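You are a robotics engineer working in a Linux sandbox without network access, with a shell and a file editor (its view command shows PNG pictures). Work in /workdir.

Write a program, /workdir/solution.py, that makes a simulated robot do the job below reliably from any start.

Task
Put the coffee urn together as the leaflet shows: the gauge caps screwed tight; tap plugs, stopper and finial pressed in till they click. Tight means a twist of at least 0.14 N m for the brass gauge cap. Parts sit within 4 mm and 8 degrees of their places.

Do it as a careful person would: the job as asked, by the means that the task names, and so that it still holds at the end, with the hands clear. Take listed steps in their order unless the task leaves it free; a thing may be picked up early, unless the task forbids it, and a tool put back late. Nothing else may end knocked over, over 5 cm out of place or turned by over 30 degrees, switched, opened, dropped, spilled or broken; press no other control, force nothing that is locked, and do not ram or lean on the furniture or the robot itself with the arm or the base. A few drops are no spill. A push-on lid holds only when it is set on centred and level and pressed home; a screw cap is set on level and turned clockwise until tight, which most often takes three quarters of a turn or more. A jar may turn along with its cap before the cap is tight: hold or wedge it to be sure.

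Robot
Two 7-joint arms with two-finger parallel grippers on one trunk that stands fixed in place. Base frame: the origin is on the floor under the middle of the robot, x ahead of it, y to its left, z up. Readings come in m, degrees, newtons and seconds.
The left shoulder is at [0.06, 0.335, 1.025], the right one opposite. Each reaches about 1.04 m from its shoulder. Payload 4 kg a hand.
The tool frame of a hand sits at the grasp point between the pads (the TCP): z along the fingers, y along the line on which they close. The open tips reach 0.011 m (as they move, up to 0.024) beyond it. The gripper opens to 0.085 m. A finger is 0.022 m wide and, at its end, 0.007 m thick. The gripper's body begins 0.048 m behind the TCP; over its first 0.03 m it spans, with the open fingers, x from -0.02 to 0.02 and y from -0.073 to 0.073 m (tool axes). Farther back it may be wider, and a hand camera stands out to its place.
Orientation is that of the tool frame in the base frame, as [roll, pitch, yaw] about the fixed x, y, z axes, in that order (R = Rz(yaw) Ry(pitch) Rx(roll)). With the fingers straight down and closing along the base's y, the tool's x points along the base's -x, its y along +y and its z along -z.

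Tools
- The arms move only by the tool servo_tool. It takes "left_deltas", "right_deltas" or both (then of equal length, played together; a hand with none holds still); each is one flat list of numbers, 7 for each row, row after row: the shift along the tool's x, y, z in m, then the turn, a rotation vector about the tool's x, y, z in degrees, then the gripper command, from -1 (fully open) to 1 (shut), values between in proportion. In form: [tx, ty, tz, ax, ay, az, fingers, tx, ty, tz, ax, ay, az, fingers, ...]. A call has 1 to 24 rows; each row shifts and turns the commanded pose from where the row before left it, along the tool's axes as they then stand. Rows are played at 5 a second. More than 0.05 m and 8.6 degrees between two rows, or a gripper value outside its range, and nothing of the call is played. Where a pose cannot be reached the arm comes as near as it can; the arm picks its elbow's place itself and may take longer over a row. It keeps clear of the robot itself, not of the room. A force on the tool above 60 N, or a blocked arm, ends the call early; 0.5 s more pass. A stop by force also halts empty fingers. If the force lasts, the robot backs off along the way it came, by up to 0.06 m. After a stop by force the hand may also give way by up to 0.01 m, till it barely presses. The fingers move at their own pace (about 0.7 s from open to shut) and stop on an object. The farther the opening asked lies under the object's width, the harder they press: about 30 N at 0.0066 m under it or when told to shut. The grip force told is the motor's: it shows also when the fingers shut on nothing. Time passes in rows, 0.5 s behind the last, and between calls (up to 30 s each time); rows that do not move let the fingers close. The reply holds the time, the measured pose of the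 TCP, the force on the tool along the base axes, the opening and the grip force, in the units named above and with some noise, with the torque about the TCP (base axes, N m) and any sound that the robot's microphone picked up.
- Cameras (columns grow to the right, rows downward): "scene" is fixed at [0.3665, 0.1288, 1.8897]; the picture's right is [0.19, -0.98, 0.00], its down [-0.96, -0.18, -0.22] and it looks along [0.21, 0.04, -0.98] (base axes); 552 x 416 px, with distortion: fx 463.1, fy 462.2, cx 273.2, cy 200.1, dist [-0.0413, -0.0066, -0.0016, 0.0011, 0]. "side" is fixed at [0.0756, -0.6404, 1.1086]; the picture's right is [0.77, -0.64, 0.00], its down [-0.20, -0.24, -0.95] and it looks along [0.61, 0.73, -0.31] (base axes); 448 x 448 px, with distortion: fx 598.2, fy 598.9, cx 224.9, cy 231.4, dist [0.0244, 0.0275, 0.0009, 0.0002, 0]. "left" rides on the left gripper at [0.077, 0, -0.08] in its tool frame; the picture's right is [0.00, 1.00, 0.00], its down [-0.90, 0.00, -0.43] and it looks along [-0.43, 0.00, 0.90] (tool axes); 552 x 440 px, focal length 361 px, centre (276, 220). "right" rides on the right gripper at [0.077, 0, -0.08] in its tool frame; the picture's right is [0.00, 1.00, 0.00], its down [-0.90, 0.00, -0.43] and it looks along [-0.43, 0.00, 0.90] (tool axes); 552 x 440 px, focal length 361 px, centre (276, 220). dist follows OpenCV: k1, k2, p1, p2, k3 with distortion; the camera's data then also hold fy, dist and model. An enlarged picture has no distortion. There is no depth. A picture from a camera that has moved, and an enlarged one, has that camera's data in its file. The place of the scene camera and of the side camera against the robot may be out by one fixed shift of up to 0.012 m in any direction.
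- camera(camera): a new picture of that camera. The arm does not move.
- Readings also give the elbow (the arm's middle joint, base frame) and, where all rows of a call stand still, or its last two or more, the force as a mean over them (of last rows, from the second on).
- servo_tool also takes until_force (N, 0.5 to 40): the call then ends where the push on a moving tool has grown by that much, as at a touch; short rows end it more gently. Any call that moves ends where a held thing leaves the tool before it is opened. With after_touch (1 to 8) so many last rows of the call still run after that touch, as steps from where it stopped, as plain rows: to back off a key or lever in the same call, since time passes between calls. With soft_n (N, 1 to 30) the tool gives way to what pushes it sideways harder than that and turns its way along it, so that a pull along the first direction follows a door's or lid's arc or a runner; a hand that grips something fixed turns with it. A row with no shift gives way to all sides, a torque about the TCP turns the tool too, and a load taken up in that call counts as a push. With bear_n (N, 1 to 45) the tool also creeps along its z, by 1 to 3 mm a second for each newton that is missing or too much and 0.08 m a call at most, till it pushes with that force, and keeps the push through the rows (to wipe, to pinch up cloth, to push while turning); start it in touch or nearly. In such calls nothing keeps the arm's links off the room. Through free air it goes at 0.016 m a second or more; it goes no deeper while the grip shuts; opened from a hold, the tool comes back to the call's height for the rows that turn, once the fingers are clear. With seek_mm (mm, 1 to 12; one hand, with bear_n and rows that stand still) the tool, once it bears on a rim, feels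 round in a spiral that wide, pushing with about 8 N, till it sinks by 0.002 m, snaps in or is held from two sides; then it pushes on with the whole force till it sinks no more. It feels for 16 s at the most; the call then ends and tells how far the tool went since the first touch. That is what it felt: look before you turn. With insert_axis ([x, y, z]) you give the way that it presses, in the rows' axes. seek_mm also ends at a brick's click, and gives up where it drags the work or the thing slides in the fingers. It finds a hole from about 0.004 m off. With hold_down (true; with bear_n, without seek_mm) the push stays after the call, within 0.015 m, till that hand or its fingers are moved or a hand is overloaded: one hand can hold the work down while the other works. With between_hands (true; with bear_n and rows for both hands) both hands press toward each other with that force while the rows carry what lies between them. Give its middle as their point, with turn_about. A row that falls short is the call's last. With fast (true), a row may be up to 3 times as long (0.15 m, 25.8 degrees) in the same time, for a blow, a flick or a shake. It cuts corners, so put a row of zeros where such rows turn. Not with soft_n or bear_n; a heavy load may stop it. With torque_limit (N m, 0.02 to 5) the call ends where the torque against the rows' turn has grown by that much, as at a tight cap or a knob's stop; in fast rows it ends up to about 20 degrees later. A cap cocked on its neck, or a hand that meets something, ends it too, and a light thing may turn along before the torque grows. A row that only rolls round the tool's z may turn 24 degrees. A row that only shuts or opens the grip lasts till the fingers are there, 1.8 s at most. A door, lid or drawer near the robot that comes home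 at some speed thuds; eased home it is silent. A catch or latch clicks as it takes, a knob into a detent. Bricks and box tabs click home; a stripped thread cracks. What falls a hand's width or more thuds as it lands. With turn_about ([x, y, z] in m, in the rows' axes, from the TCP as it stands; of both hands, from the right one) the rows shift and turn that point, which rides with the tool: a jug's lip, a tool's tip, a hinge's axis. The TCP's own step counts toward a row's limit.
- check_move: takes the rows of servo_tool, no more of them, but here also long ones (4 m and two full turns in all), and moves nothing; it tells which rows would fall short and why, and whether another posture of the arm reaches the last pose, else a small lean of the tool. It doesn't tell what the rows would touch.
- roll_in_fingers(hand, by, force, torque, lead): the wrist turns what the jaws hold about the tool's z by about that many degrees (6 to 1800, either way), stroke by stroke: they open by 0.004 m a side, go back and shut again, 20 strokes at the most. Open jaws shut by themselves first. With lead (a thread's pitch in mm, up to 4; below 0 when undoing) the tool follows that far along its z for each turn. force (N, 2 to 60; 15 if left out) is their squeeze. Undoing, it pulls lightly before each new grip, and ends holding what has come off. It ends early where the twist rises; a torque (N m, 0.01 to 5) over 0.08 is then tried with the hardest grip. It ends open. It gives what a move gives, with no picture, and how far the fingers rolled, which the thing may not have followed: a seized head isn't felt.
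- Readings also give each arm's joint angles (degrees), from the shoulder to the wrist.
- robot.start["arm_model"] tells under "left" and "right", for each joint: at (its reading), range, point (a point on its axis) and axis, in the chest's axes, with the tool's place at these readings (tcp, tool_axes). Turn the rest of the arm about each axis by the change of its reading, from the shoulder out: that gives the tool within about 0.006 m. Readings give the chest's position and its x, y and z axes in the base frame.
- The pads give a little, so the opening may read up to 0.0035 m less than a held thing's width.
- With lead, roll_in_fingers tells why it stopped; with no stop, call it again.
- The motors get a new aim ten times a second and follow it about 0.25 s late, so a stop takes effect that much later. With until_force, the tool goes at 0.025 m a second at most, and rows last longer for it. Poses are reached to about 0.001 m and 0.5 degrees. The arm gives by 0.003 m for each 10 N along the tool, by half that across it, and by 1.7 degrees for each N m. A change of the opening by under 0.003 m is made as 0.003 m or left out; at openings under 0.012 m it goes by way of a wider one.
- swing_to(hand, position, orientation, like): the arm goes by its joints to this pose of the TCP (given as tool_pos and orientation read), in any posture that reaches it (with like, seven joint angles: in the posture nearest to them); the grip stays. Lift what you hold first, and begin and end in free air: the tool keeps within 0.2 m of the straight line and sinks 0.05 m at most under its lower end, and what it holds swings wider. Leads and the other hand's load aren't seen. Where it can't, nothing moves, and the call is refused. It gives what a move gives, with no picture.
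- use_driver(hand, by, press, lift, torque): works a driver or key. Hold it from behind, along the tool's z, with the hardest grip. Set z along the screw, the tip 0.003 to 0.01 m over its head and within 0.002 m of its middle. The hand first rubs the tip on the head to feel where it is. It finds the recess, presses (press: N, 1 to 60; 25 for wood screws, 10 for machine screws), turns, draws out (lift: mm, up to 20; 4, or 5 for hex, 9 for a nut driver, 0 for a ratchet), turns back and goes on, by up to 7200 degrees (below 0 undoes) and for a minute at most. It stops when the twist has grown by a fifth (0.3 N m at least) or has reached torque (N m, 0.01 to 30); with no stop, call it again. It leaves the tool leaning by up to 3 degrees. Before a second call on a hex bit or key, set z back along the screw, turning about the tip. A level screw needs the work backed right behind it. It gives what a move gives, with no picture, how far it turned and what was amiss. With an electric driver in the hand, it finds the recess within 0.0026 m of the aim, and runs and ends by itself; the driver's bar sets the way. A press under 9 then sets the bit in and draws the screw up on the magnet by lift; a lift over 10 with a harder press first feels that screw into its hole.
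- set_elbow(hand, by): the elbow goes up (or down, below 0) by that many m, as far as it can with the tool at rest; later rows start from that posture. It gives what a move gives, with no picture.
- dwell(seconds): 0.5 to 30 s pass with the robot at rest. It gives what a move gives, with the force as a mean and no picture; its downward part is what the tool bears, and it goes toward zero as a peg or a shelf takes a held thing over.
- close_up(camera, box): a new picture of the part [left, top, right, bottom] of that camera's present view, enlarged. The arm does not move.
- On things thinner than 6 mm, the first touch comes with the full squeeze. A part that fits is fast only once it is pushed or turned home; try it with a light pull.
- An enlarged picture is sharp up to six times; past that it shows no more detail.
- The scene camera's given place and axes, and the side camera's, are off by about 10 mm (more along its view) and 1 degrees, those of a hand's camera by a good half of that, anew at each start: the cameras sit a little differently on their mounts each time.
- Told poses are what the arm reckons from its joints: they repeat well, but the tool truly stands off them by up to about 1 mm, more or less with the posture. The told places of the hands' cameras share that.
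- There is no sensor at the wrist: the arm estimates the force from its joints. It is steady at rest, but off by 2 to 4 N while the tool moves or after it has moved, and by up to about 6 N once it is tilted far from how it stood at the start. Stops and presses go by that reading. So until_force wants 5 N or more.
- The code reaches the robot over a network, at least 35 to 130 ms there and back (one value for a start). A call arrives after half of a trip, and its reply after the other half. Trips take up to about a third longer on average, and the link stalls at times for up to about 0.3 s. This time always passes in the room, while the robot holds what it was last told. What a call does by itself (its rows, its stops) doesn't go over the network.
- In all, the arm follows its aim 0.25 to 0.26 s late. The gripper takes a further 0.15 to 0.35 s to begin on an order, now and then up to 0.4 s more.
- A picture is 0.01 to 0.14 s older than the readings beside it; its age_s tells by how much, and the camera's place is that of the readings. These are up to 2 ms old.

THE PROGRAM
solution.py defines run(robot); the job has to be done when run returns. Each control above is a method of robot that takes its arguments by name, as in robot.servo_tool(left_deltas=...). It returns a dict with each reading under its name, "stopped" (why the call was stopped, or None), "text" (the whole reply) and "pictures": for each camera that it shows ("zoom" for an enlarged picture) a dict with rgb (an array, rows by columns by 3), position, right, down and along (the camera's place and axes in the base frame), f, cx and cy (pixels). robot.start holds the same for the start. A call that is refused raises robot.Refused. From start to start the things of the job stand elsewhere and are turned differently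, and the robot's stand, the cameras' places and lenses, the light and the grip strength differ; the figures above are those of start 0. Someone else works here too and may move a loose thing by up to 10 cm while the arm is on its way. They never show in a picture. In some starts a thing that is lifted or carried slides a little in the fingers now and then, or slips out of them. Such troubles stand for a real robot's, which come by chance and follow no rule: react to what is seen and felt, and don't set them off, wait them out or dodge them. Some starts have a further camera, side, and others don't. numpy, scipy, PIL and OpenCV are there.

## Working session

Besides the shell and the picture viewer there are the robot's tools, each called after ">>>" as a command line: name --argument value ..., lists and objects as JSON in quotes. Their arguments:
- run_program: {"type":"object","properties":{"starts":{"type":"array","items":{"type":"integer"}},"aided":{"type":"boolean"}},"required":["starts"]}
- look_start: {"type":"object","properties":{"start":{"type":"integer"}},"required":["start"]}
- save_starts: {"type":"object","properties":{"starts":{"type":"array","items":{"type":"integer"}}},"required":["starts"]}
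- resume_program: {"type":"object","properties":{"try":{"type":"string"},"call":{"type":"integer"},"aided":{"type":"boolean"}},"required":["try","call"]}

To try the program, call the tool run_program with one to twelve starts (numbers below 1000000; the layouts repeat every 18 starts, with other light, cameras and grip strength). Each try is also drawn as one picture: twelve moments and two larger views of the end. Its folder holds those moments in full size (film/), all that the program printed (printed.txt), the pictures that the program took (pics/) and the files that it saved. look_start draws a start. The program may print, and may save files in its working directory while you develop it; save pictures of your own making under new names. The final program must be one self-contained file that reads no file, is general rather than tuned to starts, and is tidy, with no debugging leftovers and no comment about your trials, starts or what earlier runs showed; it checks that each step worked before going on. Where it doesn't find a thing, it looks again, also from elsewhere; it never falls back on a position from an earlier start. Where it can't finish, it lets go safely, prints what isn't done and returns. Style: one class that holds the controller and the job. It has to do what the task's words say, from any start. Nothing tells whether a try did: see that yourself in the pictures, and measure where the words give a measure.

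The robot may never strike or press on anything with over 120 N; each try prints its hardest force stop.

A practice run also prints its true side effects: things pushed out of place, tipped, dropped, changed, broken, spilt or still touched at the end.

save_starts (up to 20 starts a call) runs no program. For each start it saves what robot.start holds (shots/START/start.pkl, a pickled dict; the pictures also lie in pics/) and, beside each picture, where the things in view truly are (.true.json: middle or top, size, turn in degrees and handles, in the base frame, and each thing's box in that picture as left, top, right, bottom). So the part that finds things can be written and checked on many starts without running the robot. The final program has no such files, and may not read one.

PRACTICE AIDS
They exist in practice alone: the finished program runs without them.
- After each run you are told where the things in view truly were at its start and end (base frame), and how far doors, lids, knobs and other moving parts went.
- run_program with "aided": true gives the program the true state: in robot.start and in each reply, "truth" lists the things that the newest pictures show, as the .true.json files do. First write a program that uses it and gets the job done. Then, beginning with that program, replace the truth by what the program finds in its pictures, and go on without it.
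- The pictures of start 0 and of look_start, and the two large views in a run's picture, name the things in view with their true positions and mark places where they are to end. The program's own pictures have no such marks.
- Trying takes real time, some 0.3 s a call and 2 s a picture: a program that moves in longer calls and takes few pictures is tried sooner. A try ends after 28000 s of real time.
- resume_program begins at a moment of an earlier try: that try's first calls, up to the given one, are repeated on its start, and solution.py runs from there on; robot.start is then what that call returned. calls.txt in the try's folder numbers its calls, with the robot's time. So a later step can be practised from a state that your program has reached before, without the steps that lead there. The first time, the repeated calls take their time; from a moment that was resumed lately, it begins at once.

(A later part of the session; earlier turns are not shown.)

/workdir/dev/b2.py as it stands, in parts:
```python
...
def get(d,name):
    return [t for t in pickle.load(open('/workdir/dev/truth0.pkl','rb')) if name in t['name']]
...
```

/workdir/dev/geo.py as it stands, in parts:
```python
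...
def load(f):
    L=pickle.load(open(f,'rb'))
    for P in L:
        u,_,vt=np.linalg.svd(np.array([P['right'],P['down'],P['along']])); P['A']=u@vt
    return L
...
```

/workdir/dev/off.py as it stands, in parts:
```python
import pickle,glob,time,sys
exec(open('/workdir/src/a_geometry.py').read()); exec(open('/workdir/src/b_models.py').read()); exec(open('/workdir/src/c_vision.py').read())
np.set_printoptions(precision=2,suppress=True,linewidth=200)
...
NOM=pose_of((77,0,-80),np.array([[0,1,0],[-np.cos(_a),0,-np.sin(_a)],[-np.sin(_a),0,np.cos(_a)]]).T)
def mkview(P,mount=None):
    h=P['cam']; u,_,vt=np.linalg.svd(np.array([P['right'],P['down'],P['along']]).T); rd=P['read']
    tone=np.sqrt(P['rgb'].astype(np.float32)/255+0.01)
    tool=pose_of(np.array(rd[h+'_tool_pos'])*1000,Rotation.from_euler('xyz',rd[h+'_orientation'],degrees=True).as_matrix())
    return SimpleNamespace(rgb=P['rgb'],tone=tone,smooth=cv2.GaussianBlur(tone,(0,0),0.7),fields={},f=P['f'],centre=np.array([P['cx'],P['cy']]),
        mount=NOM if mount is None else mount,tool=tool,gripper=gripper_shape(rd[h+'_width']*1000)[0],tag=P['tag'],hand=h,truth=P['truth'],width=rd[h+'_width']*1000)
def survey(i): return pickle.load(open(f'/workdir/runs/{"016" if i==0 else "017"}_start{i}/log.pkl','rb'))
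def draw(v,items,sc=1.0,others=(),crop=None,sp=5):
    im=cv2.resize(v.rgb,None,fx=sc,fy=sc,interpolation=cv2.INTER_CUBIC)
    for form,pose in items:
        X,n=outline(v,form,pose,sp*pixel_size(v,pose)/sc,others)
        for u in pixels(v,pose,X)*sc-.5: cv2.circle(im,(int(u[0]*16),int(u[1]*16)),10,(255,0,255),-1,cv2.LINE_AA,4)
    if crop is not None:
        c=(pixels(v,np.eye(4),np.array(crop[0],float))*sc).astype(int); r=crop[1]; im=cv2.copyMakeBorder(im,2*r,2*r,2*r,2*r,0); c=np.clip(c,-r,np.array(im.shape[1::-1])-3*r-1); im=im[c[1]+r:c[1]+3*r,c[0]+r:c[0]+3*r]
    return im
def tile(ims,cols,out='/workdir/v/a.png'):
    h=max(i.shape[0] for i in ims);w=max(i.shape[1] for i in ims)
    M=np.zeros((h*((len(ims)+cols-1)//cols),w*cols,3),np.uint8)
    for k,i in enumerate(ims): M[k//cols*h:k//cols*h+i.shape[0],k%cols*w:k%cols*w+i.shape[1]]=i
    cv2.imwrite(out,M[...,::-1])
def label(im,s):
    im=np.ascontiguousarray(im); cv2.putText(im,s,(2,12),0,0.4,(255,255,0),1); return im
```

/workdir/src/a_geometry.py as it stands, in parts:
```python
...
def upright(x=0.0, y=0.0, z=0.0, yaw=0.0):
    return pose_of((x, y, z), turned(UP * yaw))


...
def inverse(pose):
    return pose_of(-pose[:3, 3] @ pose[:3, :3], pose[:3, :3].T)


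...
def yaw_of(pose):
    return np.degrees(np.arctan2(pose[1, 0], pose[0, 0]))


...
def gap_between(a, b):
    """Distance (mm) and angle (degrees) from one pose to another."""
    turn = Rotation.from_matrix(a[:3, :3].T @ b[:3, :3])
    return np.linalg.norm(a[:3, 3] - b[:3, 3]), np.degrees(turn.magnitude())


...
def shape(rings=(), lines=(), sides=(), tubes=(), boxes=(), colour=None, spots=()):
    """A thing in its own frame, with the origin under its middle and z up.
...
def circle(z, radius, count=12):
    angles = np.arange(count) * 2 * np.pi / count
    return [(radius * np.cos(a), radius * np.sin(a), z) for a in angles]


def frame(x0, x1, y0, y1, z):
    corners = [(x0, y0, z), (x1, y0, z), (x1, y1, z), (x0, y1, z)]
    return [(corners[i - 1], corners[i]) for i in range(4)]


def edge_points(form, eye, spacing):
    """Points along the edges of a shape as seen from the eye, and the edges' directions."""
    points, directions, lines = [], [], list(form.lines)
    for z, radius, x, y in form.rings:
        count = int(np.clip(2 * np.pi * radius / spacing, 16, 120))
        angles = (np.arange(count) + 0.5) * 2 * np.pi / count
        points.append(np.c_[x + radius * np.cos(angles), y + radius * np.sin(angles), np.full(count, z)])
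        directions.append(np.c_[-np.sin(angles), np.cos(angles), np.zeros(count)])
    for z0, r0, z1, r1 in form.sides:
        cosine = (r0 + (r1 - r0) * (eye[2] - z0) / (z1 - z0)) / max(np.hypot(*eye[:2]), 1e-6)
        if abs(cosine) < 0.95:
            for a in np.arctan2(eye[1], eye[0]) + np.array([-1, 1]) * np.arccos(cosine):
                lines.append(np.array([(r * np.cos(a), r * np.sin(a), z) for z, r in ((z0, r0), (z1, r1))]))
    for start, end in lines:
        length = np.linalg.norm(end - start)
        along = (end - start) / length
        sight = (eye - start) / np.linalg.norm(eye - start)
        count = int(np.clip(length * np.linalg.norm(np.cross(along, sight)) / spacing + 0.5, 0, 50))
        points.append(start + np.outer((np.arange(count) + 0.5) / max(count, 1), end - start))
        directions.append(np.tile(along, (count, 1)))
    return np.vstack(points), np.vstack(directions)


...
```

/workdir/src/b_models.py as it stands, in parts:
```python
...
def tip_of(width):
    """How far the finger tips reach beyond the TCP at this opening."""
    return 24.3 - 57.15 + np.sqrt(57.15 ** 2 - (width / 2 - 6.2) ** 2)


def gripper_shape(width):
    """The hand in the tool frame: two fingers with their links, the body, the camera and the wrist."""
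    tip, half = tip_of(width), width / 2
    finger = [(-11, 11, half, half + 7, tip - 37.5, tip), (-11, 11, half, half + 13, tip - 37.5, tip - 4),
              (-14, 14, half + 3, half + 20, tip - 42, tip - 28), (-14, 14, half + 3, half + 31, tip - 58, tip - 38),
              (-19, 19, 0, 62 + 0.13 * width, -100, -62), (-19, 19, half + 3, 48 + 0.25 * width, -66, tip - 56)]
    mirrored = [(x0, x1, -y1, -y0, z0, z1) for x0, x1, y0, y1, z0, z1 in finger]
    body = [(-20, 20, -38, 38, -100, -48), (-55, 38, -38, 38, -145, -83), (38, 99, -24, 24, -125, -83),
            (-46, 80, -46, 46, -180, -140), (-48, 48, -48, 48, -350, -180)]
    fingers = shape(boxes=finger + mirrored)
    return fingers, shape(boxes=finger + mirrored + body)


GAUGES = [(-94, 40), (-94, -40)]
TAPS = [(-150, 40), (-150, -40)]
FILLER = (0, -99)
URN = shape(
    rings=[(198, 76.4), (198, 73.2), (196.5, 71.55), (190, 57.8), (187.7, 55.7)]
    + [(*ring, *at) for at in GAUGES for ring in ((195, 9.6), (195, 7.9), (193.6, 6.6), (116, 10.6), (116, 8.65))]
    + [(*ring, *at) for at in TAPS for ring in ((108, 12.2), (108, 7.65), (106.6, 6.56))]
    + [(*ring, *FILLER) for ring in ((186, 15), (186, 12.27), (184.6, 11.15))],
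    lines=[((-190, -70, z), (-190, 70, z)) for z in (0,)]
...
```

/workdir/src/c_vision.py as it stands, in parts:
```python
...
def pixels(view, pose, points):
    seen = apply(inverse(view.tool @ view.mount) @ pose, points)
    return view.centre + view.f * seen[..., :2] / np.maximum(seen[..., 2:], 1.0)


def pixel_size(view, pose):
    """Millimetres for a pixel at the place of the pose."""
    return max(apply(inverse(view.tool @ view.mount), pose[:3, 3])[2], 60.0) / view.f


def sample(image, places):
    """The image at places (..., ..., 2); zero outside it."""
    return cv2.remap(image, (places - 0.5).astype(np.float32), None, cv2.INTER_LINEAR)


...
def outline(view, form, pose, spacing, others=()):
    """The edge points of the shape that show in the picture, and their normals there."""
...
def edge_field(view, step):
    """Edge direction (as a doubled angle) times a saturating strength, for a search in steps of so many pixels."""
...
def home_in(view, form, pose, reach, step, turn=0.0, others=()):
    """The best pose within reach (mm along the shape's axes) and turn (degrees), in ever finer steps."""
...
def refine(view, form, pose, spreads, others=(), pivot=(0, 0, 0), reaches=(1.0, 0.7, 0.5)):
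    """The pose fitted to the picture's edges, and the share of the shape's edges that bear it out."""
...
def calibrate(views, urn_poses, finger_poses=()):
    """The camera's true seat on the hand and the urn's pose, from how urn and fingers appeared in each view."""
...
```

```bash
cd /workdir && python3 - <<'E'
s=open('src/b_models.py').read()
a=s.index('def gripper_shape'); b=s.index('GAUGES =')
s=s[:a]+'''def gripper_shape(width):
    """The fingers with their links, and the whole hand with its camera and wrist, in the tool frame."""
    tip, half = tip_of(width), width / 2
    finger = [(-10.8, 10.8, half, half + 7, tip - 37.5, tip), (-9, 9, half, half + 13, tip - 37.5, tip - 6),
              (-14, 14, half + 8, half + 20, tip - 42, tip - 28), (-14, 14, half + 3, half + 31, tip - 58, tip - 40),
              (-19, 19, 0, 62 + 0.13 * width, -100, -62), (-19, 19, half + 3, 48 + 0.25 * width, -66, tip - 56)]
    fingers = finger + [(x0, x1, -y1, -y0, z0, z1) for x0, x1, y0, y1, z0, z1 in finger]
    body = [(-20, 20, -38, 38, -100, -48), (-55, 38, -38, 38, -145, -83), (38, 99, -24, 24, -125, -83),
            (-46, 80, -46, 46, -180, -140), (-48, 48, -48, 48, -350, -180)]
    strip = [((y, -37), (y, -7)) for y in (0.15, 1.8, 7.1)] + [((2, z), (6.5, z)) for z in (-37.25, -2.55)]
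    lines = [[(10.5, side * (half + y), tip + z) for y, z in line] for line in strip for side in (-1, 1)]
    return shape(lines=lines, boxes=fingers), shape(boxes=fingers + body)


'''+s[b:]
open('src/b_models.py','w').write(s)
E
cat > dev/u3.py <<'E'
exec(open('/workdir/dev/off.py').read())
res={}
for i in range(13):
    L=survey(i)
    for h in('left','right'):
        out=[]
        for tags in('123456','1345','234'):
            V=[mkview(P) for P in L if P['cam']==h and P['tag'] in list(tags)]
            if tags=='123456':
                F=[home_in(v,v.gripper,v.tool,(16,16,16),2)[0] for v in V[:1]]
                f,q=refine(V[0],V[0].gripper,F[0],[2,2,2,1,1,1],reaches=(1,.7,.5,.4))
                m0=inverse(inverse(V[0].tool)@f)@NOM
            for v in V: v.mount=m0
            fp=[(v,refine(v,v.gripper,v.tool,[1,1,1,.5,.5,.5],reaches=(.7,.5,.4))) for v in V]
            fits=[]
            for v in V:
                p,s=home_in(v,URN,upright(717,110,720),(12,12,6),3,turn=3)
                fits.append(refine(v,URN,p,[3,3,3,1,1,1],pivot=(-50,0,170)))
            ok=[k for k in range(len(V)) if fits[k][1]>0.62]
            m,u,e=calibrate([V[k] for k in ok],[fits[k][0] for k in ok],[(v,f[0]) for v,f in fp])
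            for v in V: v.mount=m
            fp=[(v,refine(v,v.gripper,v.tool,[1,1,1,.5,.5,.5],reaches=(.5,.4))) for v in V]
            fits=[refine(v,URN,u,[1.5,1.5,1.5,.3,.3,.3],pivot=(-50,0,170),reaches=(1.5,1,.7,.5)) for v in V]
            m,u,e=calibrate(V,[f[0] for f in fits],[(v,f[0]) for v,f in fp])
            if tags=='123456': res[i,h]=(m,u,e); print(i,h[0],round(q,2),len(ok),round(e,2),u[:3,3],round(yaw_of(u),2),np.array(gap_between(m,m0)),end=' ')
            else: print('|',len(ok),np.array(gap_between(m,res[i,h][0])),u[:3,3]-res[i,h][1][:3,3],end=' ')
        print()
pickle.dump(res,open('/workdir/dev/cal3.pkl','wb'))
E
python3 dev/u3.py
```

```text
0 l 0.88 6 0.41 [717.2  108.34 719.86] -0.86 [0.22 0.18] | 4 [0.39 0.19] [-0.38 -0.45 -0.19] | 3 [0.49 0.25] [ 0.13  0.04 -0.17] 
0 r 0.53 6 0.28 [716.57 110.07 720.03] -0.12 [0.57 0.35] | 4 [0.25 0.13] [ 0.13 -0.43  0.22] | 3 [0.2  0.09] [-0.26 -0.04 -0.24] 
1 l 0.91 4 0.32 [717.6  110.14 719.17] -0.07 [0.82 0.4 ] | 4 [0.43 0.21] [-0.3  -0.7  -0.32] | 2 [0.36 0.17] [ 0.14  0.28 -0.26] 
1 r 0.97 6 0.1 [717.09 109.5  719.6 ] -0.01 [0.37 0.22] | 4 [0.13 0.06] [-0.03  0.19  0.01] | 3 [0.07 0.04] [-0.05 -0.01  0.16] 
2 l 1.0 6 0.13 [717.28 110.14 719.9 ] 0.02 [0.12 0.06] | 4 [0.08 0.04] [-0.18 -0.15 -0.13] | 3 [0.15 0.09] [ 0.13 -0.18  0.13] 
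2 r 1.0 6 0.35 [716.73 110.09 718.65] -0.03 [0.84 0.42] | 4 [0.18 0.11] [0.6  0.11 0.18] | 3 [0.5  0.28] [ 0.11 -0.57 -0.84] 
3 l 1.0 6 0.21 [717.27 109.9  719.84] -0.02 [0.15 0.09] | 4 [0.08 0.04] [ 0.   -0.09  0.  ] | 3 [0.14 0.07] [-0.23  0.06 -0.05] 
3 r 0.98 6 0.3 [716.61 109.99 720.99] -0.1 [0.59 0.36] | 4 [0.34 0.17] [ 0.2  -0.55  0.25] | 3 [0.42 0.21] [-0.36  0.23  0.42] 
4 l 1.0 6 0.14 [717.57 109.59 720.13] 0.08 [0.16 0.13] | 4 [0.07 0.02] [-0.11 -0.08 -0.04] | 3 [0.13 0.06] [ 0.1   0.19 -0.18] 
4 r 0.92 6 0.11 [717.03 109.78 719.86] 0.05 [0.38 0.22] | 4 [0.09 0.04] [-0.16  0.11 -0.11] | 3 [0.05 0.03] [-0.09 -0.02 -0.12] 
5 l 0.97 6 0.19 [717.14 109.52 719.89] -0.01 [0.06 0.03] | 4 [0.18 0.1 ] [ 0.23 -0.09  0.05] | 3 [0.21 0.1 ] [-0.06  0.23 -0.06] 
5 r 0.95 6 0.31 [717.77 108.67 720.48] -0.0 [0.38 0.22] | 4 [0.41 0.23] [-0.94  0.24 -0.49] | 3 [0.32 0.15] [-0.38  0.4   0.2 ] 
6 l 0.96 6 0.28 [716.47 109.97 719.92] 0.05 [0.86 0.56] | 4 [0.14 0.07] [-0.07  0.15 -0.01] | 3 [0.26 0.13] [-0.23  0.14 -0.43] 
6 r 0.94 6 0.19 [717.96 109.08 720.17] -0.03 [0.18 0.1 ] | 4 [0.16 0.1 ] [-0.57  0.14 -0.1 ] | 3 [0.05 0.04] [-0.11  0.01  0.03] 
7 l 0.98 6 0.16 [717.12 109.63 720.11] -0.01 [0.38 0.21] | 4 [0.1  0.05] [-0.22 -0.16 -0.12] | 3 [0.17 0.08] [-0.22 -0.09 -0.07] 
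7 r 0.95 6 0.17 [717.31 110.28 720.05] 0.02 [0.13 0.08] | 4 [0.18 0.11] [-0.53  0.12 -0.29] | 3 [0.13 0.09] [-0.07  0.07  0.22] 
8 l 0.91 5 0.55 [716.22 109.44 721.64] -0.62 [1.37 0.67] | 4 [0.17 0.03] [-0.18  0.05 -0.28] | 2 [0.77 0.36] [ 0.18 -0.82  1.74] 
8 r 1.0 6 0.12 [717.2  109.72 720.11] -0.03 [0.29 0.17] | 4 [0.11 0.05] [-0.03  0.18 -0.07] | 3 [0.09 0.05] [-0.09  0.14  0.1 ] 
9 l 1.0 6 0.2 [717.38 109.43 719.78] -0.0 [0.04 0.03] | 4 [0.12 0.06] [ 0.03 -0.2  -0.02] | 3 [0.23 0.11] [0.11 0.15 0.  ] 
9 r 0.94 6 0.13 [716.64 109.61 719.83] -0.04 [0.22 0.13] | 4 [0.05 0.02] [0.02 0.04 0.01] | 3 [0.11 0.07] [-0.1  -0.11 -0.18] 
10 l 1.0 5 0.31 [717.56 109.49 719.98] 0.08 [0.6  0.41] | 4 [0.12 0.06] [ 0.03  0.15 -0.01] | 3 [0.27 0.14] [-0.7   0.17 -0.59] 
10 r 0.98 5 0.21 [715.79 109.85 719.34] -0.04 [0.88 0.41] | 3 [0.18 0.07] [-0.2  -0.2  -0.06] | 3 [0.12 0.04] [-0.08  0.07 -0.13] 
11 l 1.0 6 0.21 [716.26 109.09 719.74] 0.01 [0.36 0.24] | 4 [0.14 0.07] [0.08 0.24 0.2 ] | 3 [0.21 0.13] [-0.29  0.4  -0.3 ] 
11 r 1.0 4 0.39 [718.41 109.7  719.65] 0.36 [0.84 0.34] | 3 [0.76 0.23] [-0.63  0.46 -0.57] | 3 [0.27 0.11] [ 0.11 -0.18  0.33] 
12 l 1.0 5 0.55 [717.35 109.76 719.27] 0.02 [0.38 0.22] | 4 [0.31 0.15] [-0.48 -0.53 -0.09] | 3 [0.6  0.31] [ 0.34 -0.4   0.87] 
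12 r 0.99 4 0.15 [718.3  108.96 720.37] -0.15 [0.73 0.38] | 3 [0.1  0.06] [-0.21 -0.11 -0.01] | 3 [0.04 0.02] [-0.23 -0.01 -0.07] 
```

```bash
cd /workdir && python3 - <<'E'
import pickle
for r in ['004','007','008','009','010','011','012','013','014','015']:
    L=pickle.load(open(f'runs/{r}_start0/log.pkl','rb'))
    print(r,len(L),' '.join(f"{k}{P['cam'][0]}{'z' if P['f']>400 and P['cam']!='side' else ''}{':'+P['tag'] if P['tag'] else ''}" for k,P in enumerate(L) if P['cam'] in('left','right'))[:900])
for t in pickle.load(open('dev/truth0.pkl','rb')): print(t['name'],t['centre'],t['size'],t['yaw'])
E
```

```text
004 133 0l:0,0 1lz 2lz 3lz 4lz 5lz 6l:0,-20 7lz 8lz 9lz 10lz 11lz 12l:0,35 13lz 14lz 15lz 16lz 17lz 18l:40,10 19lz 20lz 21lz 22lz 23lz 24l:90,0 25lz 26lz 27lz 28lz 29lz 30l:170,-25 31lz 32lz 33lz 34lz 35lz 36l:220,-15 37lz 38lz 39lz 40lz 41lz 42l:270,0 43lz 44lz 45lz 46lz 47lz 48l:310,25 49lz 50lz 51lz 52lz 53lz 55r 56l:270,0 57lz 58lz 59lz 60lz 61lz 62l:180,-25 63lz 64lz 65lz 66lz 67lz 68l:90,0 69lz 70lz 71lz 72lz 73lz 74l:0,0 75lz 76lz 77lz 78lz 79lz 80l:0,45 81lz 82lz 83lz 84lz 85lz 86r:0,0 87rz 88rz 89rz 90rz 91rz 92rz 93r:0,45 94rz 95rz 96rz 97rz 98rz 99rz 100r:50,35 101rz 102rz 103rz 104rz 105rz 106rz 107r:90,0 108rz 109rz 110rz 111rz 112rz 113rz 114r:180,-25 115rz 116rz 117rz 118rz 119rz 120rz 121r:60,35 122rz 123rz 124rz 125rz 126rz 127r:30,55 128rz 129rz 130rz 131rz 132rz
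007 13 0l 1l 3l 5l 7l 8l 10l 11l
008 26 0l 1l 3l 4l 6l 8l 10r 11r 13r 14rz 16r 18r 20r 21r 22r 24r
009 26 0l 1l 3l 4l 6l 8l 10r 11r 13r 14rz 16r 18r 20r 21r 22r 24r
010 29 0r 1r 3r 4r 5r 6r 8r 9r 11r 13r 15r 17r 18r 20r 21r 23r 25r 27r
011 28 0r 1rz 3r 4rz 6r 8rz 10r 11rz 13r 14rz 16r 18rz 20r 21rz 23r 24r 26r
012 34 0r 1rz 3r 4rz 5r 7rz 8r 9rz 11r 12rz 13r 15rz 16r 17rz 19r 20r 22r 24rz 25r 26rz 28r 29r 31r 33rz
013 25 0l 1l 2l 3l 4l 5l 6l 7l 8l 9l 10l 11l 12l 13l 14l 15l 16l 17l 18l 19l 20l 21l 22l 23l 24l
014 10 0l 1l 2l 3l 4l 5l 6l 7l 8l 9l
015 51 0l 1l 2r 3rz 5r 6r 7r 9r 10l 11lz 13l 14l 15l 17l 18l 19lz 21l 22l 23l 25l 26l 27lz 29l 30l 31l 33l 34r 35rz 37r 38r 39r 41r 42r 43rz 45r 46r 47r 49r
inner coffee pot [0.769, 0.288, 0.78] [0.126, 0.126, 0.12] -90.0
brass filter basket [0.785, 0.478, 0.75] [0.112, 0.112, 0.061] -98.0
water spreader [0.597, 0.505, 0.733] [0.083, 0.083, 0.026] -81.0
domed urn lid [0.835, -0.137, 0.765] [0.14, 0.14, 0.091] -102.0
urn drip tray [0.545, 0.327, 0.73] [0.14, 0.072, 0.02] -81.0
black drip grid [0.65, 0.311, 0.734] [0.132, 0.064, 0.028] -90.0
gauge glass [0.648, -0.075, 0.777] [0.012, 0.012, 0.105] -95.0
orange gauge seal [0.552, -0.048, 0.724] [0.019, 0.019, 0.009] -111.0
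gauge glass [0.645, -0.122, 0.777] [0.012, 0.012, 0.105] -95.0
orange gauge seal [0.546, -0.117, 0.724] [0.019, 0.019, 0.009] -94.0
brass finial [0.718, -0.119, 0.738] [0.025, 0.025, 0.037] -112.0
brass gauge cap [0.536, -0.157, 0.734] [0.028, 0.028, 0.028] -94.0
blue tap plug [0.641, -0.172, 0.748] [0.036, 0.017, 0.042] -95.0
brass gauge cap [0.52, -0.212, 0.734] [0.028, 0.028, 0.028] -87.0
red tap plug [0.636, -0.228, 0.748] [0.036, 0.017, 0.042] -95.0
black filler stopper [0.549, -0.276, 0.734] [0.03, 0.03, 0.028] -121.0
```

```bash
cd /workdir && cat > /tmp/a.py <<'E'
exec(open('/workdir/dev/off.py').read())
L=pickle.load(open('runs/004_start0/log.pkl','rb'))
ims=[label(cv2.resize(L[k]['rgb'],None,fx=.72,fy=.72,interpolation=cv2.INTER_AREA),str(k)) for k in list(range(81,86))+list(range(94,100))+[132]]
tile(ims,4)
E
python3 /tmp/a.py
```

```text
(no output)
```

View /workdir/v/a.png

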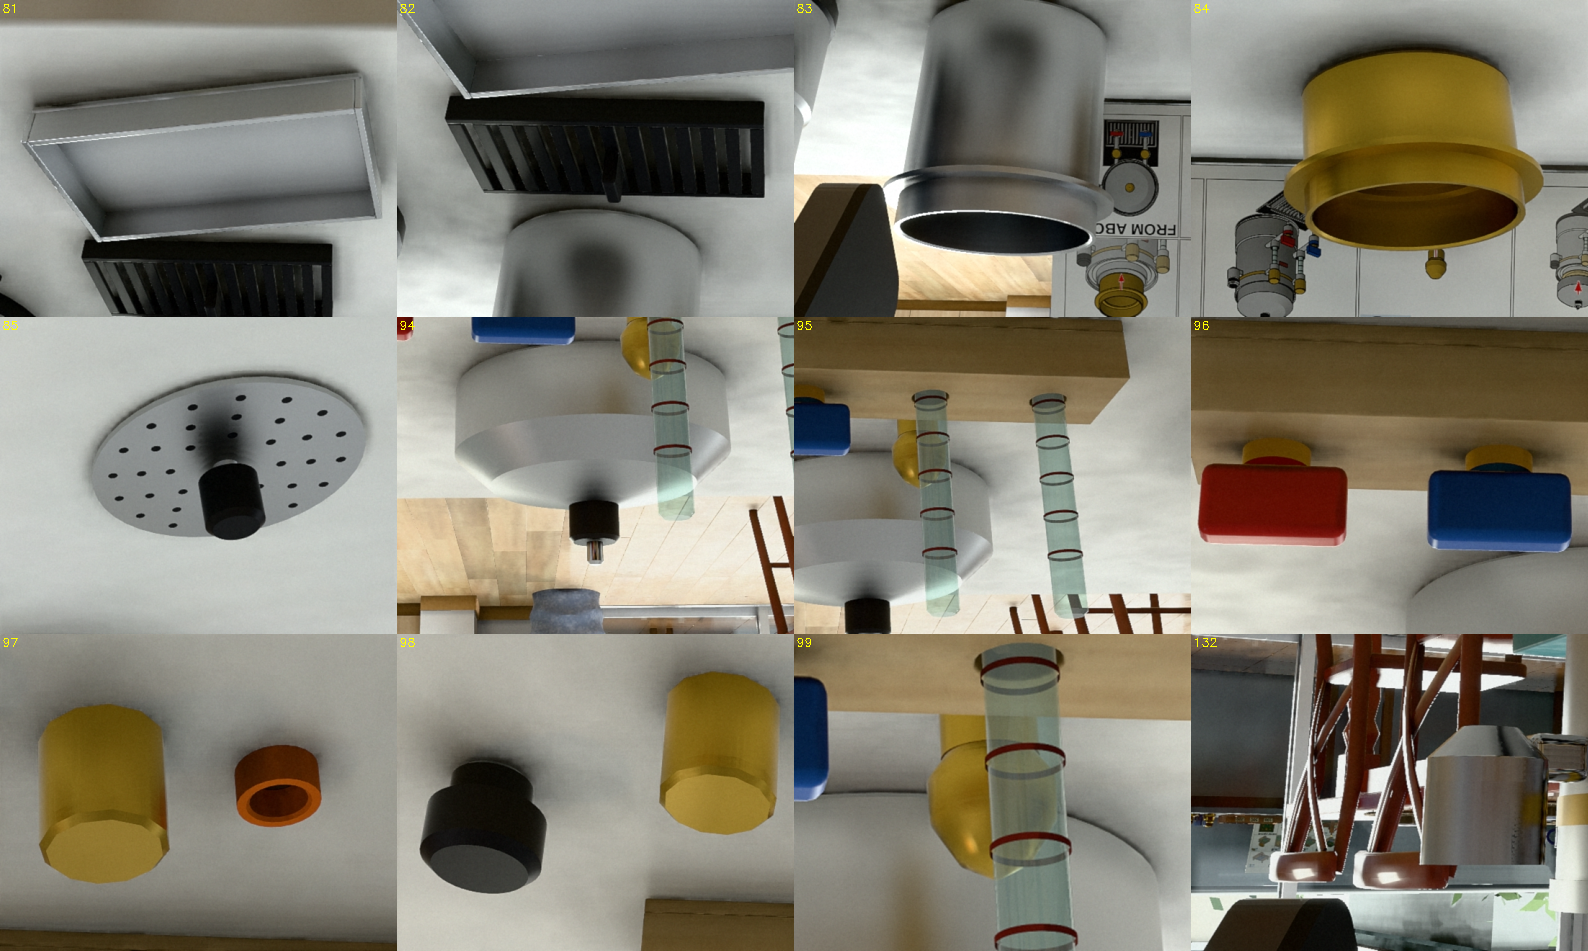

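```bash
cd /workdir && python3 - <<'E'
s=open('src/a_geometry.py').read()
s=s.replace('''def edge_points(''','''def lathe(profile, bore=None, rings=(), **more):
    """A round thing from its profile of (z, radius) pairs; a bore is (z0, z1, radius)."""
    sides = [(*a, *b) for a, b in zip(profile, profile[1:]) if b[0] > a[0]]
    tubes = []
    for z0, r0, z1, r1 in sides:
        steps = np.linspace((z0, r0), (z1, r1), 2 + int(abs(r1 - r0) // 6))
        for (low, a), (high, b) in zip(steps, steps[1:]):
            hollow = bore is not None and bore[0] <= (low + high) / 2 <= bore[1]
            tubes.append((low, high, min(a, b), bore[2] if hollow else 0))
    mouths = [(z, bore[2]) for z in bore[:2]] if bore else []
    return shape(rings=[*profile, *mouths, *rings], sides=sides, tubes=tubes, **more)


def block(x, y, z0, z1):
    """The edges of a box that reaches x and y to either side."""
    return (frame(-x, x, -y, y, z0) + frame(-x, x, -y, y, z1)
            + [((a, b, z0), (a, b, z1)) for a in (-x, x) for b in (-y, y)])


def edge_points(''')
open('src/a_geometry.py','w').write(s)
E
cat >> src/b_models.py <<'E'

RACK = shape(lines=block(20, 100, 0, 25), boxes=[(-20, 20, -100, 100, 0, 25)], colour='wood',
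             spots=[(x, y, 25) for x in (-15, 15) for y in range(-90, 91, 20)])


def plug_shape(colour):
    handle = [((x, -16, 41.5), (x, 16, 41.5)) for x in (-4, 4)] + [((-2.5, y, 41.5), (2.5, y, 41.5)) for y in (-17.5, 17.5)]
    handle += [((x, y, 26), (x, y, 40)) for x in (-4, 4) for y in (-17.5, 17.5)]
    handle += [((x, a, 24.5), (x, b, 24.5)) for x in (-4, 4) for a, b in ((-16, -9), (9, 16))]
    return lathe([(0, 6), (18, 6), (18, 8.5), (22, 8.5)], lines=handle, boxes=[(-4, 4, -17.5, 17.5, 24.5, 41.5)],
                 colour=colour, spots=[(x, y, z) for y in (-12, -4, 4, 12) for x, z in ((0, 42), (-4.5, 33), (4.5, 33))])


SHAPES = {
    'tray': shape(lines=block(36, 70, 0, 20) + frame(-33, 33, -67, 67, 20) + frame(-33, 33, -67, 67, 3),
                  boxes=[(-36, 36, -70, 70, 0, 3), (-36, -33, -70, 70, 0, 20), (33, 36, -70, 70, 0, 20),
                         (-36, 36, -70, -67, 0, 20), (-36, 36, 67, 70, 0, 20)],
                  colour='grey', spots=[(x, y, 3) for x in (-20, 0, 20) for y in (-50, -25, 0, 25, 50)]),
    'grid': shape(lines=block(32, 66, 0, 10), boxes=[(-32, 32, -66, 66, 0, 10), (-12, 12, -5, 1, 10, 28)],
                  colour='black', spots=[(x, y, 10) for x in (-29, 0, 29) for y in range(-63, 64, 21)]),
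    'blue plug': plug_shape('blue'),
    'red plug': plug_shape('red'),
    'glass': lathe([(0, 6), (105, 6)], rings=[(z, 6.4) for z in (22, 37.5, 53, 68, 83)]),
    'seal': lathe([(0, 9.5), (9, 9.5)], bore=(0, 9, 6.5), colour='orange', spots=circle(9, 8)),
    'cap': lathe([(0, 13.9), (26, 13.9), (28, 12.2)], colour='brass', spots=circle(28, 8) + circle(14, 14)),
    'stopper': lathe([(0, 10.5), (12, 10.5), (12, 15), (25, 15), (28, 12)], colour='black',
                     spots=circle(28, 8) + circle(19, 15)),
    'pot': lathe([(0, 54), (100, 54), (100, 63), (103, 63), (103, 54), (120, 54)], bore=(3, 120, 51.5),
                 colour='grey', spots=circle(103, 59) + circle(3, 30)),
    'basket': lathe([(0, 47.5), (46, 47.5), (46, 56.5), (48.5, 56.5), (48.5, 47.5), (61, 47.5)], bore=(38, 61, 45),
                    rings=[(38, 36)], colour='brass', spots=circle(48.5, 53) + circle(25, 47.5)),
    'spreader': lathe([(0, 41.5), (2, 41.5), (2, 3.5), (7, 3.5), (7, 9), (24, 9), (26, 7)], colour='black',
                      spots=circle(26, 4, 6) + circle(16, 9, 6)),
    'lid': lathe([(0, 70), (35, 70), (52, 52), (62, 12.3), (78, 12.3), (80, 10.5), (80, 4), (91, 4)], colour='black',
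                 spots=circle(80, 8, 6) + circle(70, 12.3, 6)),
    'finial': lathe([(0, 9.5), (13, 9.5), (19, 12.5), (23, 12.5), (31, 9), (37, 2)], colour='brass',
                    spots=circle(30, 9.5) + circle(7, 9.5)),
}
E
cat >> dev/off.py <<'E'
KIND={'inner coffee pot':'pot','brass filter basket':'basket','water spreader':'spreader','domed urn lid':'lid','urn drip tray':'tray','black drip grid':'grid','gauge glass':'glass','orange gauge seal':'seal','brass finial':'finial','brass gauge cap':'cap','blue tap plug':'blue plug','red tap plug':'red plug','black filler stopper':'stopper'}
FOOT={'glass':5,'blue plug':7,'red plug':7}
def true_things(i):
    import json
    T={}
    for P in survey(i):
        for t in P['truth'] or []:
            if t['name'] in KIND: T[(KIND[t['name']],tuple(t['centre']))]=t
    return [(k,upright(c[0]*1000,c[1]*1000,720+FOOT.get(k,0),t['yaw']+90)) for (k,c),t in T.items()]
E
cat > dev/p1.py <<'E'
exec(open('/workdir/dev/off.py').read())
# per-ring fit of z and radius over the zoomed views of run 004
L=pickle.load(open('runs/004_start0/log.pkl','rb')); C=pickle.load(open('dev/cal3.pkl','rb')); TT=true_things(0)
V=[mkview(P,C[0,P['cam']][0]) for P in L if P['cam'] in('left','right') and P['f']>500]
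ims=[]
for kind,pose in TT:
    form=SHAPES[kind]; fits=[]
    oth=[(SHAPES[k],p) for k,p in TT if p is not pose]+[(URN,upright(717,110,720))]
    for v in V:
        c=pixels(v,pose,np.array([0,0,form.spots[:,2].mean() if len(form.spots) else 50.]))
        if not(100<c[0]<450 and 80<c[1]<360) or pixel_size(v,pose)>(0.5 if kind in('pot','basket','lid','tray','grid','spreader') else .3): continue
        p,s=home_in(v,form,pose,(3,3,0),1,others=oth)
        p,q=refine(v,form,p,[2,2,.3,0,0,2*(kind in('tray','grid') or 'plug' in kind)],oth)
        if q>.3: fits.append((q,v,p))
    fits.sort(key=lambda f:-f[0])
    print(kind,len(fits),np.array([f[0] for f in fits])[:8],np.mean([f[2][:3,3]-pose[:3,3] for f in fits],0) if fits else '')
    for z,r,_,_ in form.rings:
        best=[]
        for dz in np.arange(-3,3.01,.5):
            for dr in np.arange(-2,2.01,.25):
                f=shape(rings=[(z+dz,r+dr)]); s=0;n=0
                for q,v,p in fits[:8]:
                    f0=shape(rings=[(z,r)],tubes=form.tubes,boxes=form.boxes)
                    key=(id(v),z,r,kind,id(pose))
                    cache=globals().setdefault('cache',{})
                    if key not in cache: cache[key]=outline(v,f0,p,1,oth)
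                    X,N=cache[key]
                    if len(X)<3: continue
                    Y=X*((r+dr)/r,(r+dr)/r,1)+(0,0,dz)
                    g=sample(edge_field(v,1),pixels(v,p,Y)[None])[0]
                    s+=(g*np.c_[N[:,0]**2-N[:,1]**2,2*N[:,0]*N[:,1]]).sum(); n+=len(X)
                best.append((s/max(n,1),dz,dr))
        b=max(best); print(f'    ({z},{r})->({z+b[1]},{r+b[2]}) {b[0]:.2f}',end='')
    print()
    for q,v,p in fits[:1]: ims.append(label(cv2.resize(draw(v,[(form,p)],1,oth,sp=7),None,fx=.72,fy=.72,interpolation=cv2.INTER_AREA),kind))
tile(ims,4)
E
python3 dev/p1.py
```

```text
pot 4 [0.62 0.59 0.56 0.51] [-1.18 -1.74 -0.29]
    (0.0,54.0)->(1.5,53.25) 0.66    (100.0,54.0)->(103.0,56.0) 0.00    (100.0,63.0)->(103.0,63.0) 0.54    (103.0,63.0)->(103.0,63.0) 0.52    (103.0,54.0)->(102.5,56.0) 0.27    (120.0,54.0)->(119.5,53.75) 0.74    (3.0,51.5)->(1.0,49.5) 0.63    (120.0,51.5)->(118.5,50.5) 0.87
basket 4 [0.39 0.38 0.37 0.36] [ 0.31 -2.41 -0.2 ]
    (0.0,47.5)->(3.0,47.0) 0.69    (46.0,47.5)->(49.0,49.5) 0.00    (46.0,56.5)->(47.5,56.0) 0.77    (48.5,56.5)->(47.0,55.75) 0.79    (48.5,47.5)->(47.0,47.0) 0.38    (61.0,47.5)->(60.5,47.0) 0.64    (38.0,45.0)->(41.0,47.0) 0.00    (61.0,45.0)->(59.0,44.0) 0.73    (38.0,36.0)->(41.0,38.0) 0.00
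spreader 5 [0.69 0.69 0.66 0.61 0.58] [ 1.04  0.46 -0.06]
    (0.0,41.5)->(2.0,41.5) 0.43    (2.0,41.5)->(2.0,41.5) 0.50    (2.0,3.5)->(0.5,2.0) 0.60    (7.0,3.5)->(10.0,5.5) 0.00    (7.0,9.0)->(7.0,9.0) 0.84    (24.0,9.0)->(23.0,9.0) 0.78    (26.0,7.0)->(23.0,9.0) 0.76
lid 5 [0.62 0.61 0.6  0.54 0.48] [ 0.41 -0.7   0.11]
    (0.0,70.0)->(1.0,70.0) 0.64    (35.0,70.0)->(36.0,70.25) 0.51    (52.0,52.0)->(52.0,52.25) 0.52    (62.0,12.3)->(62.0,12.3) 0.92    (78.0,12.3)->(80.0,10.3) 0.64    (80.0,10.5)->(80.0,10.25) 0.64    (80.0,4.0)->(80.0,3.75) 0.68    (91.0,4.0)->(91.0,2.0) 0.39
tray 5 [0.66 0.56 0.53 0.45 0.38] [-1.88  1.24 -0.17]

grid 6 [0.9  0.79 0.78 0.76 0.64 0.55] [-1.54  0.55 -0.12]

glass 2 [0.66 0.65] [ 1.42 -0.38 -0.04]
    (0.0,6.0)->(1.0,4.75) 0.02    (105.0,6.0)->(105.0,4.25) 0.42    (22.0,6.4)->(20.0,7.4) 0.82    (37.5,6.4)->(37.0,6.4) 0.83    (53.0,6.4)->(52.0,6.4) 0.84    (68.0,6.4)->(67.0,6.4) 0.83    (83.0,6.4)->(83.0,6.15) 0.81
seal 0 [] 
    (0.0,9.5)->(3.0,11.5) 0.00    (9.0,9.5)->(12.0,11.5) 0.00    (0.0,6.5)->(3.0,8.5) 0.00    (9.0,6.5)->(12.0,8.5) 0.00
glass 6 [0.82 0.81 0.55 0.55 0.54 0.5 ] [-0.23  0.19  0.03]
    (0.0,6.0)->(0.5,4.0) 0.01    (105.0,6.0)->(105.0,4.5) 0.23    (22.0,6.4)->(23.0,6.4) 0.71    (37.5,6.4)->(38.0,6.4) 0.67    (53.0,6.4)->(53.0,6.4) 0.67    (68.0,6.4)->(67.0,6.4) 0.70    (83.0,6.4)->(83.0,6.4) 0.66
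seal 5 [0.99 0.76 0.75 0.74 0.74] [-0.05  1.32 -0.12]
    (0.0,9.5)->(0.0,9.5) 0.89    (9.0,9.5)->(9.0,9.5) 0.86    (0.0,6.5)->(1.0,6.5) 0.64    (9.0,6.5)->(8.0,6.5) 0.83
finial 5 [0.49 0.47 0.47 0.43 0.41] [-1.08  0.34 -0.04]
    (0.0,9.5)->(0.5,9.5) 0.41    (13.0,9.5)->(13.0,9.5) 0.55    (19.0,12.5)->(16.5,11.75) 0.34    (23.0,12.5)->(24.5,12.25) 0.35    (31.0,9.0)->(31.0,8.75) 0.30    (37.0,2.0)->(36.0,3.75) 0.18
cap 5 [0.69 0.69 0.68 0.63 0.63] [ 0.05  1.33 -0.1 ]
    (0.0,13.9)->(0.0,13.65) 0.53    (26.0,13.9)->(26.5,13.65) 0.66    (28.0,12.2)->(26.5,13.7) 0.63
blue plug 3 [0.48 0.47 0.42] [ 0.34 -0.25  0.09]
    (0.0,6.0)->(1.5,6.25) 0.01    (18.0,6.0)->(21.0,8.0) 0.00    (18.0,8.5)->(18.0,8.75) 0.49    (22.0,8.5)->(23.5,9.25) 0.49
cap 5 [0.75 0.74 0.65 0.63 0.55] [ 0.22  1.7  -0.14]
    (0.0,13.9)->(0.0,13.65) 0.50    (26.0,13.9)->(26.5,13.65) 0.70    (28.0,12.2)->(26.5,13.7) 0.70
red plug 5 [0.45 0.43 0.42 0.41 0.38] [-0.22  0.97 -0.03]
    (0.0,6.0)->(3.0,7.25) 0.02    (18.0,6.0)->(21.0,8.0) 0.00    (18.0,8.5)->(18.0,8.25) 0.55    (22.0,8.5)->(23.0,8.25) 0.48
stopper 2 [0.8 0.8] [-0.6  -0.01 -0.23]
    (0.0,10.5)->(2.0,10.5) 0.87    (12.0,10.5)->(15.0,12.5) 0.00    (12.0,15.0)->(12.0,15.0) 0.65    (25.0,15.0)->(25.0,15.0) 0.58    (28.0,12.0)->(28.0,12.0) 0.88
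```

View /workdir/v/a.png

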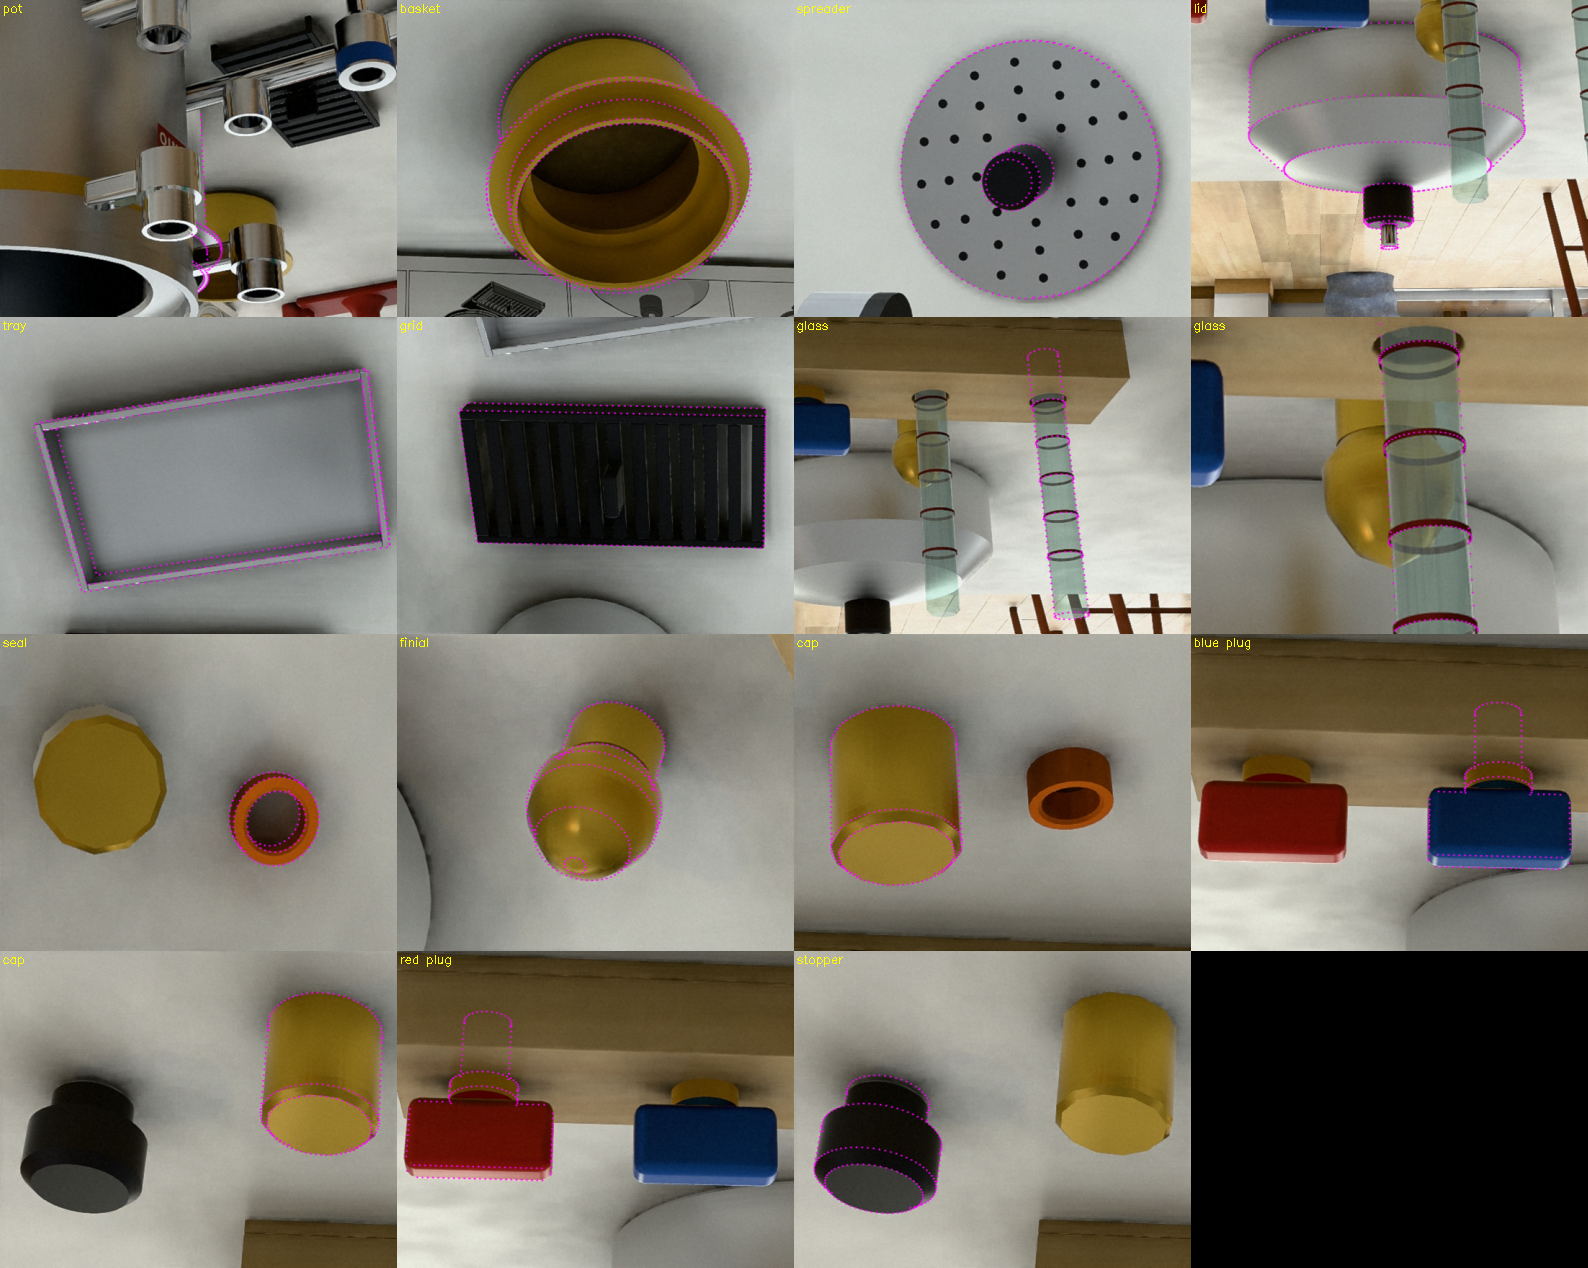

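```bash
cd /workdir && cat > /tmp/a.py <<'E'
exec(open('/workdir/dev/off.py').read())
L=pickle.load(open('runs/015_start0/log.pkl','rb'))
ims=[label(L[k]['rgb'].copy(),str(k)) for k in (10,13,15,18,21,23)]
L=pickle.load(open('runs/010_start0/log.pkl','rb'))
ims+=[label(L[k]['rgb'].copy(),str(k)) for k in (3,4,5)]
tile(ims,3)
E
python3 /tmp/a.py
```

```text
(no output)
```

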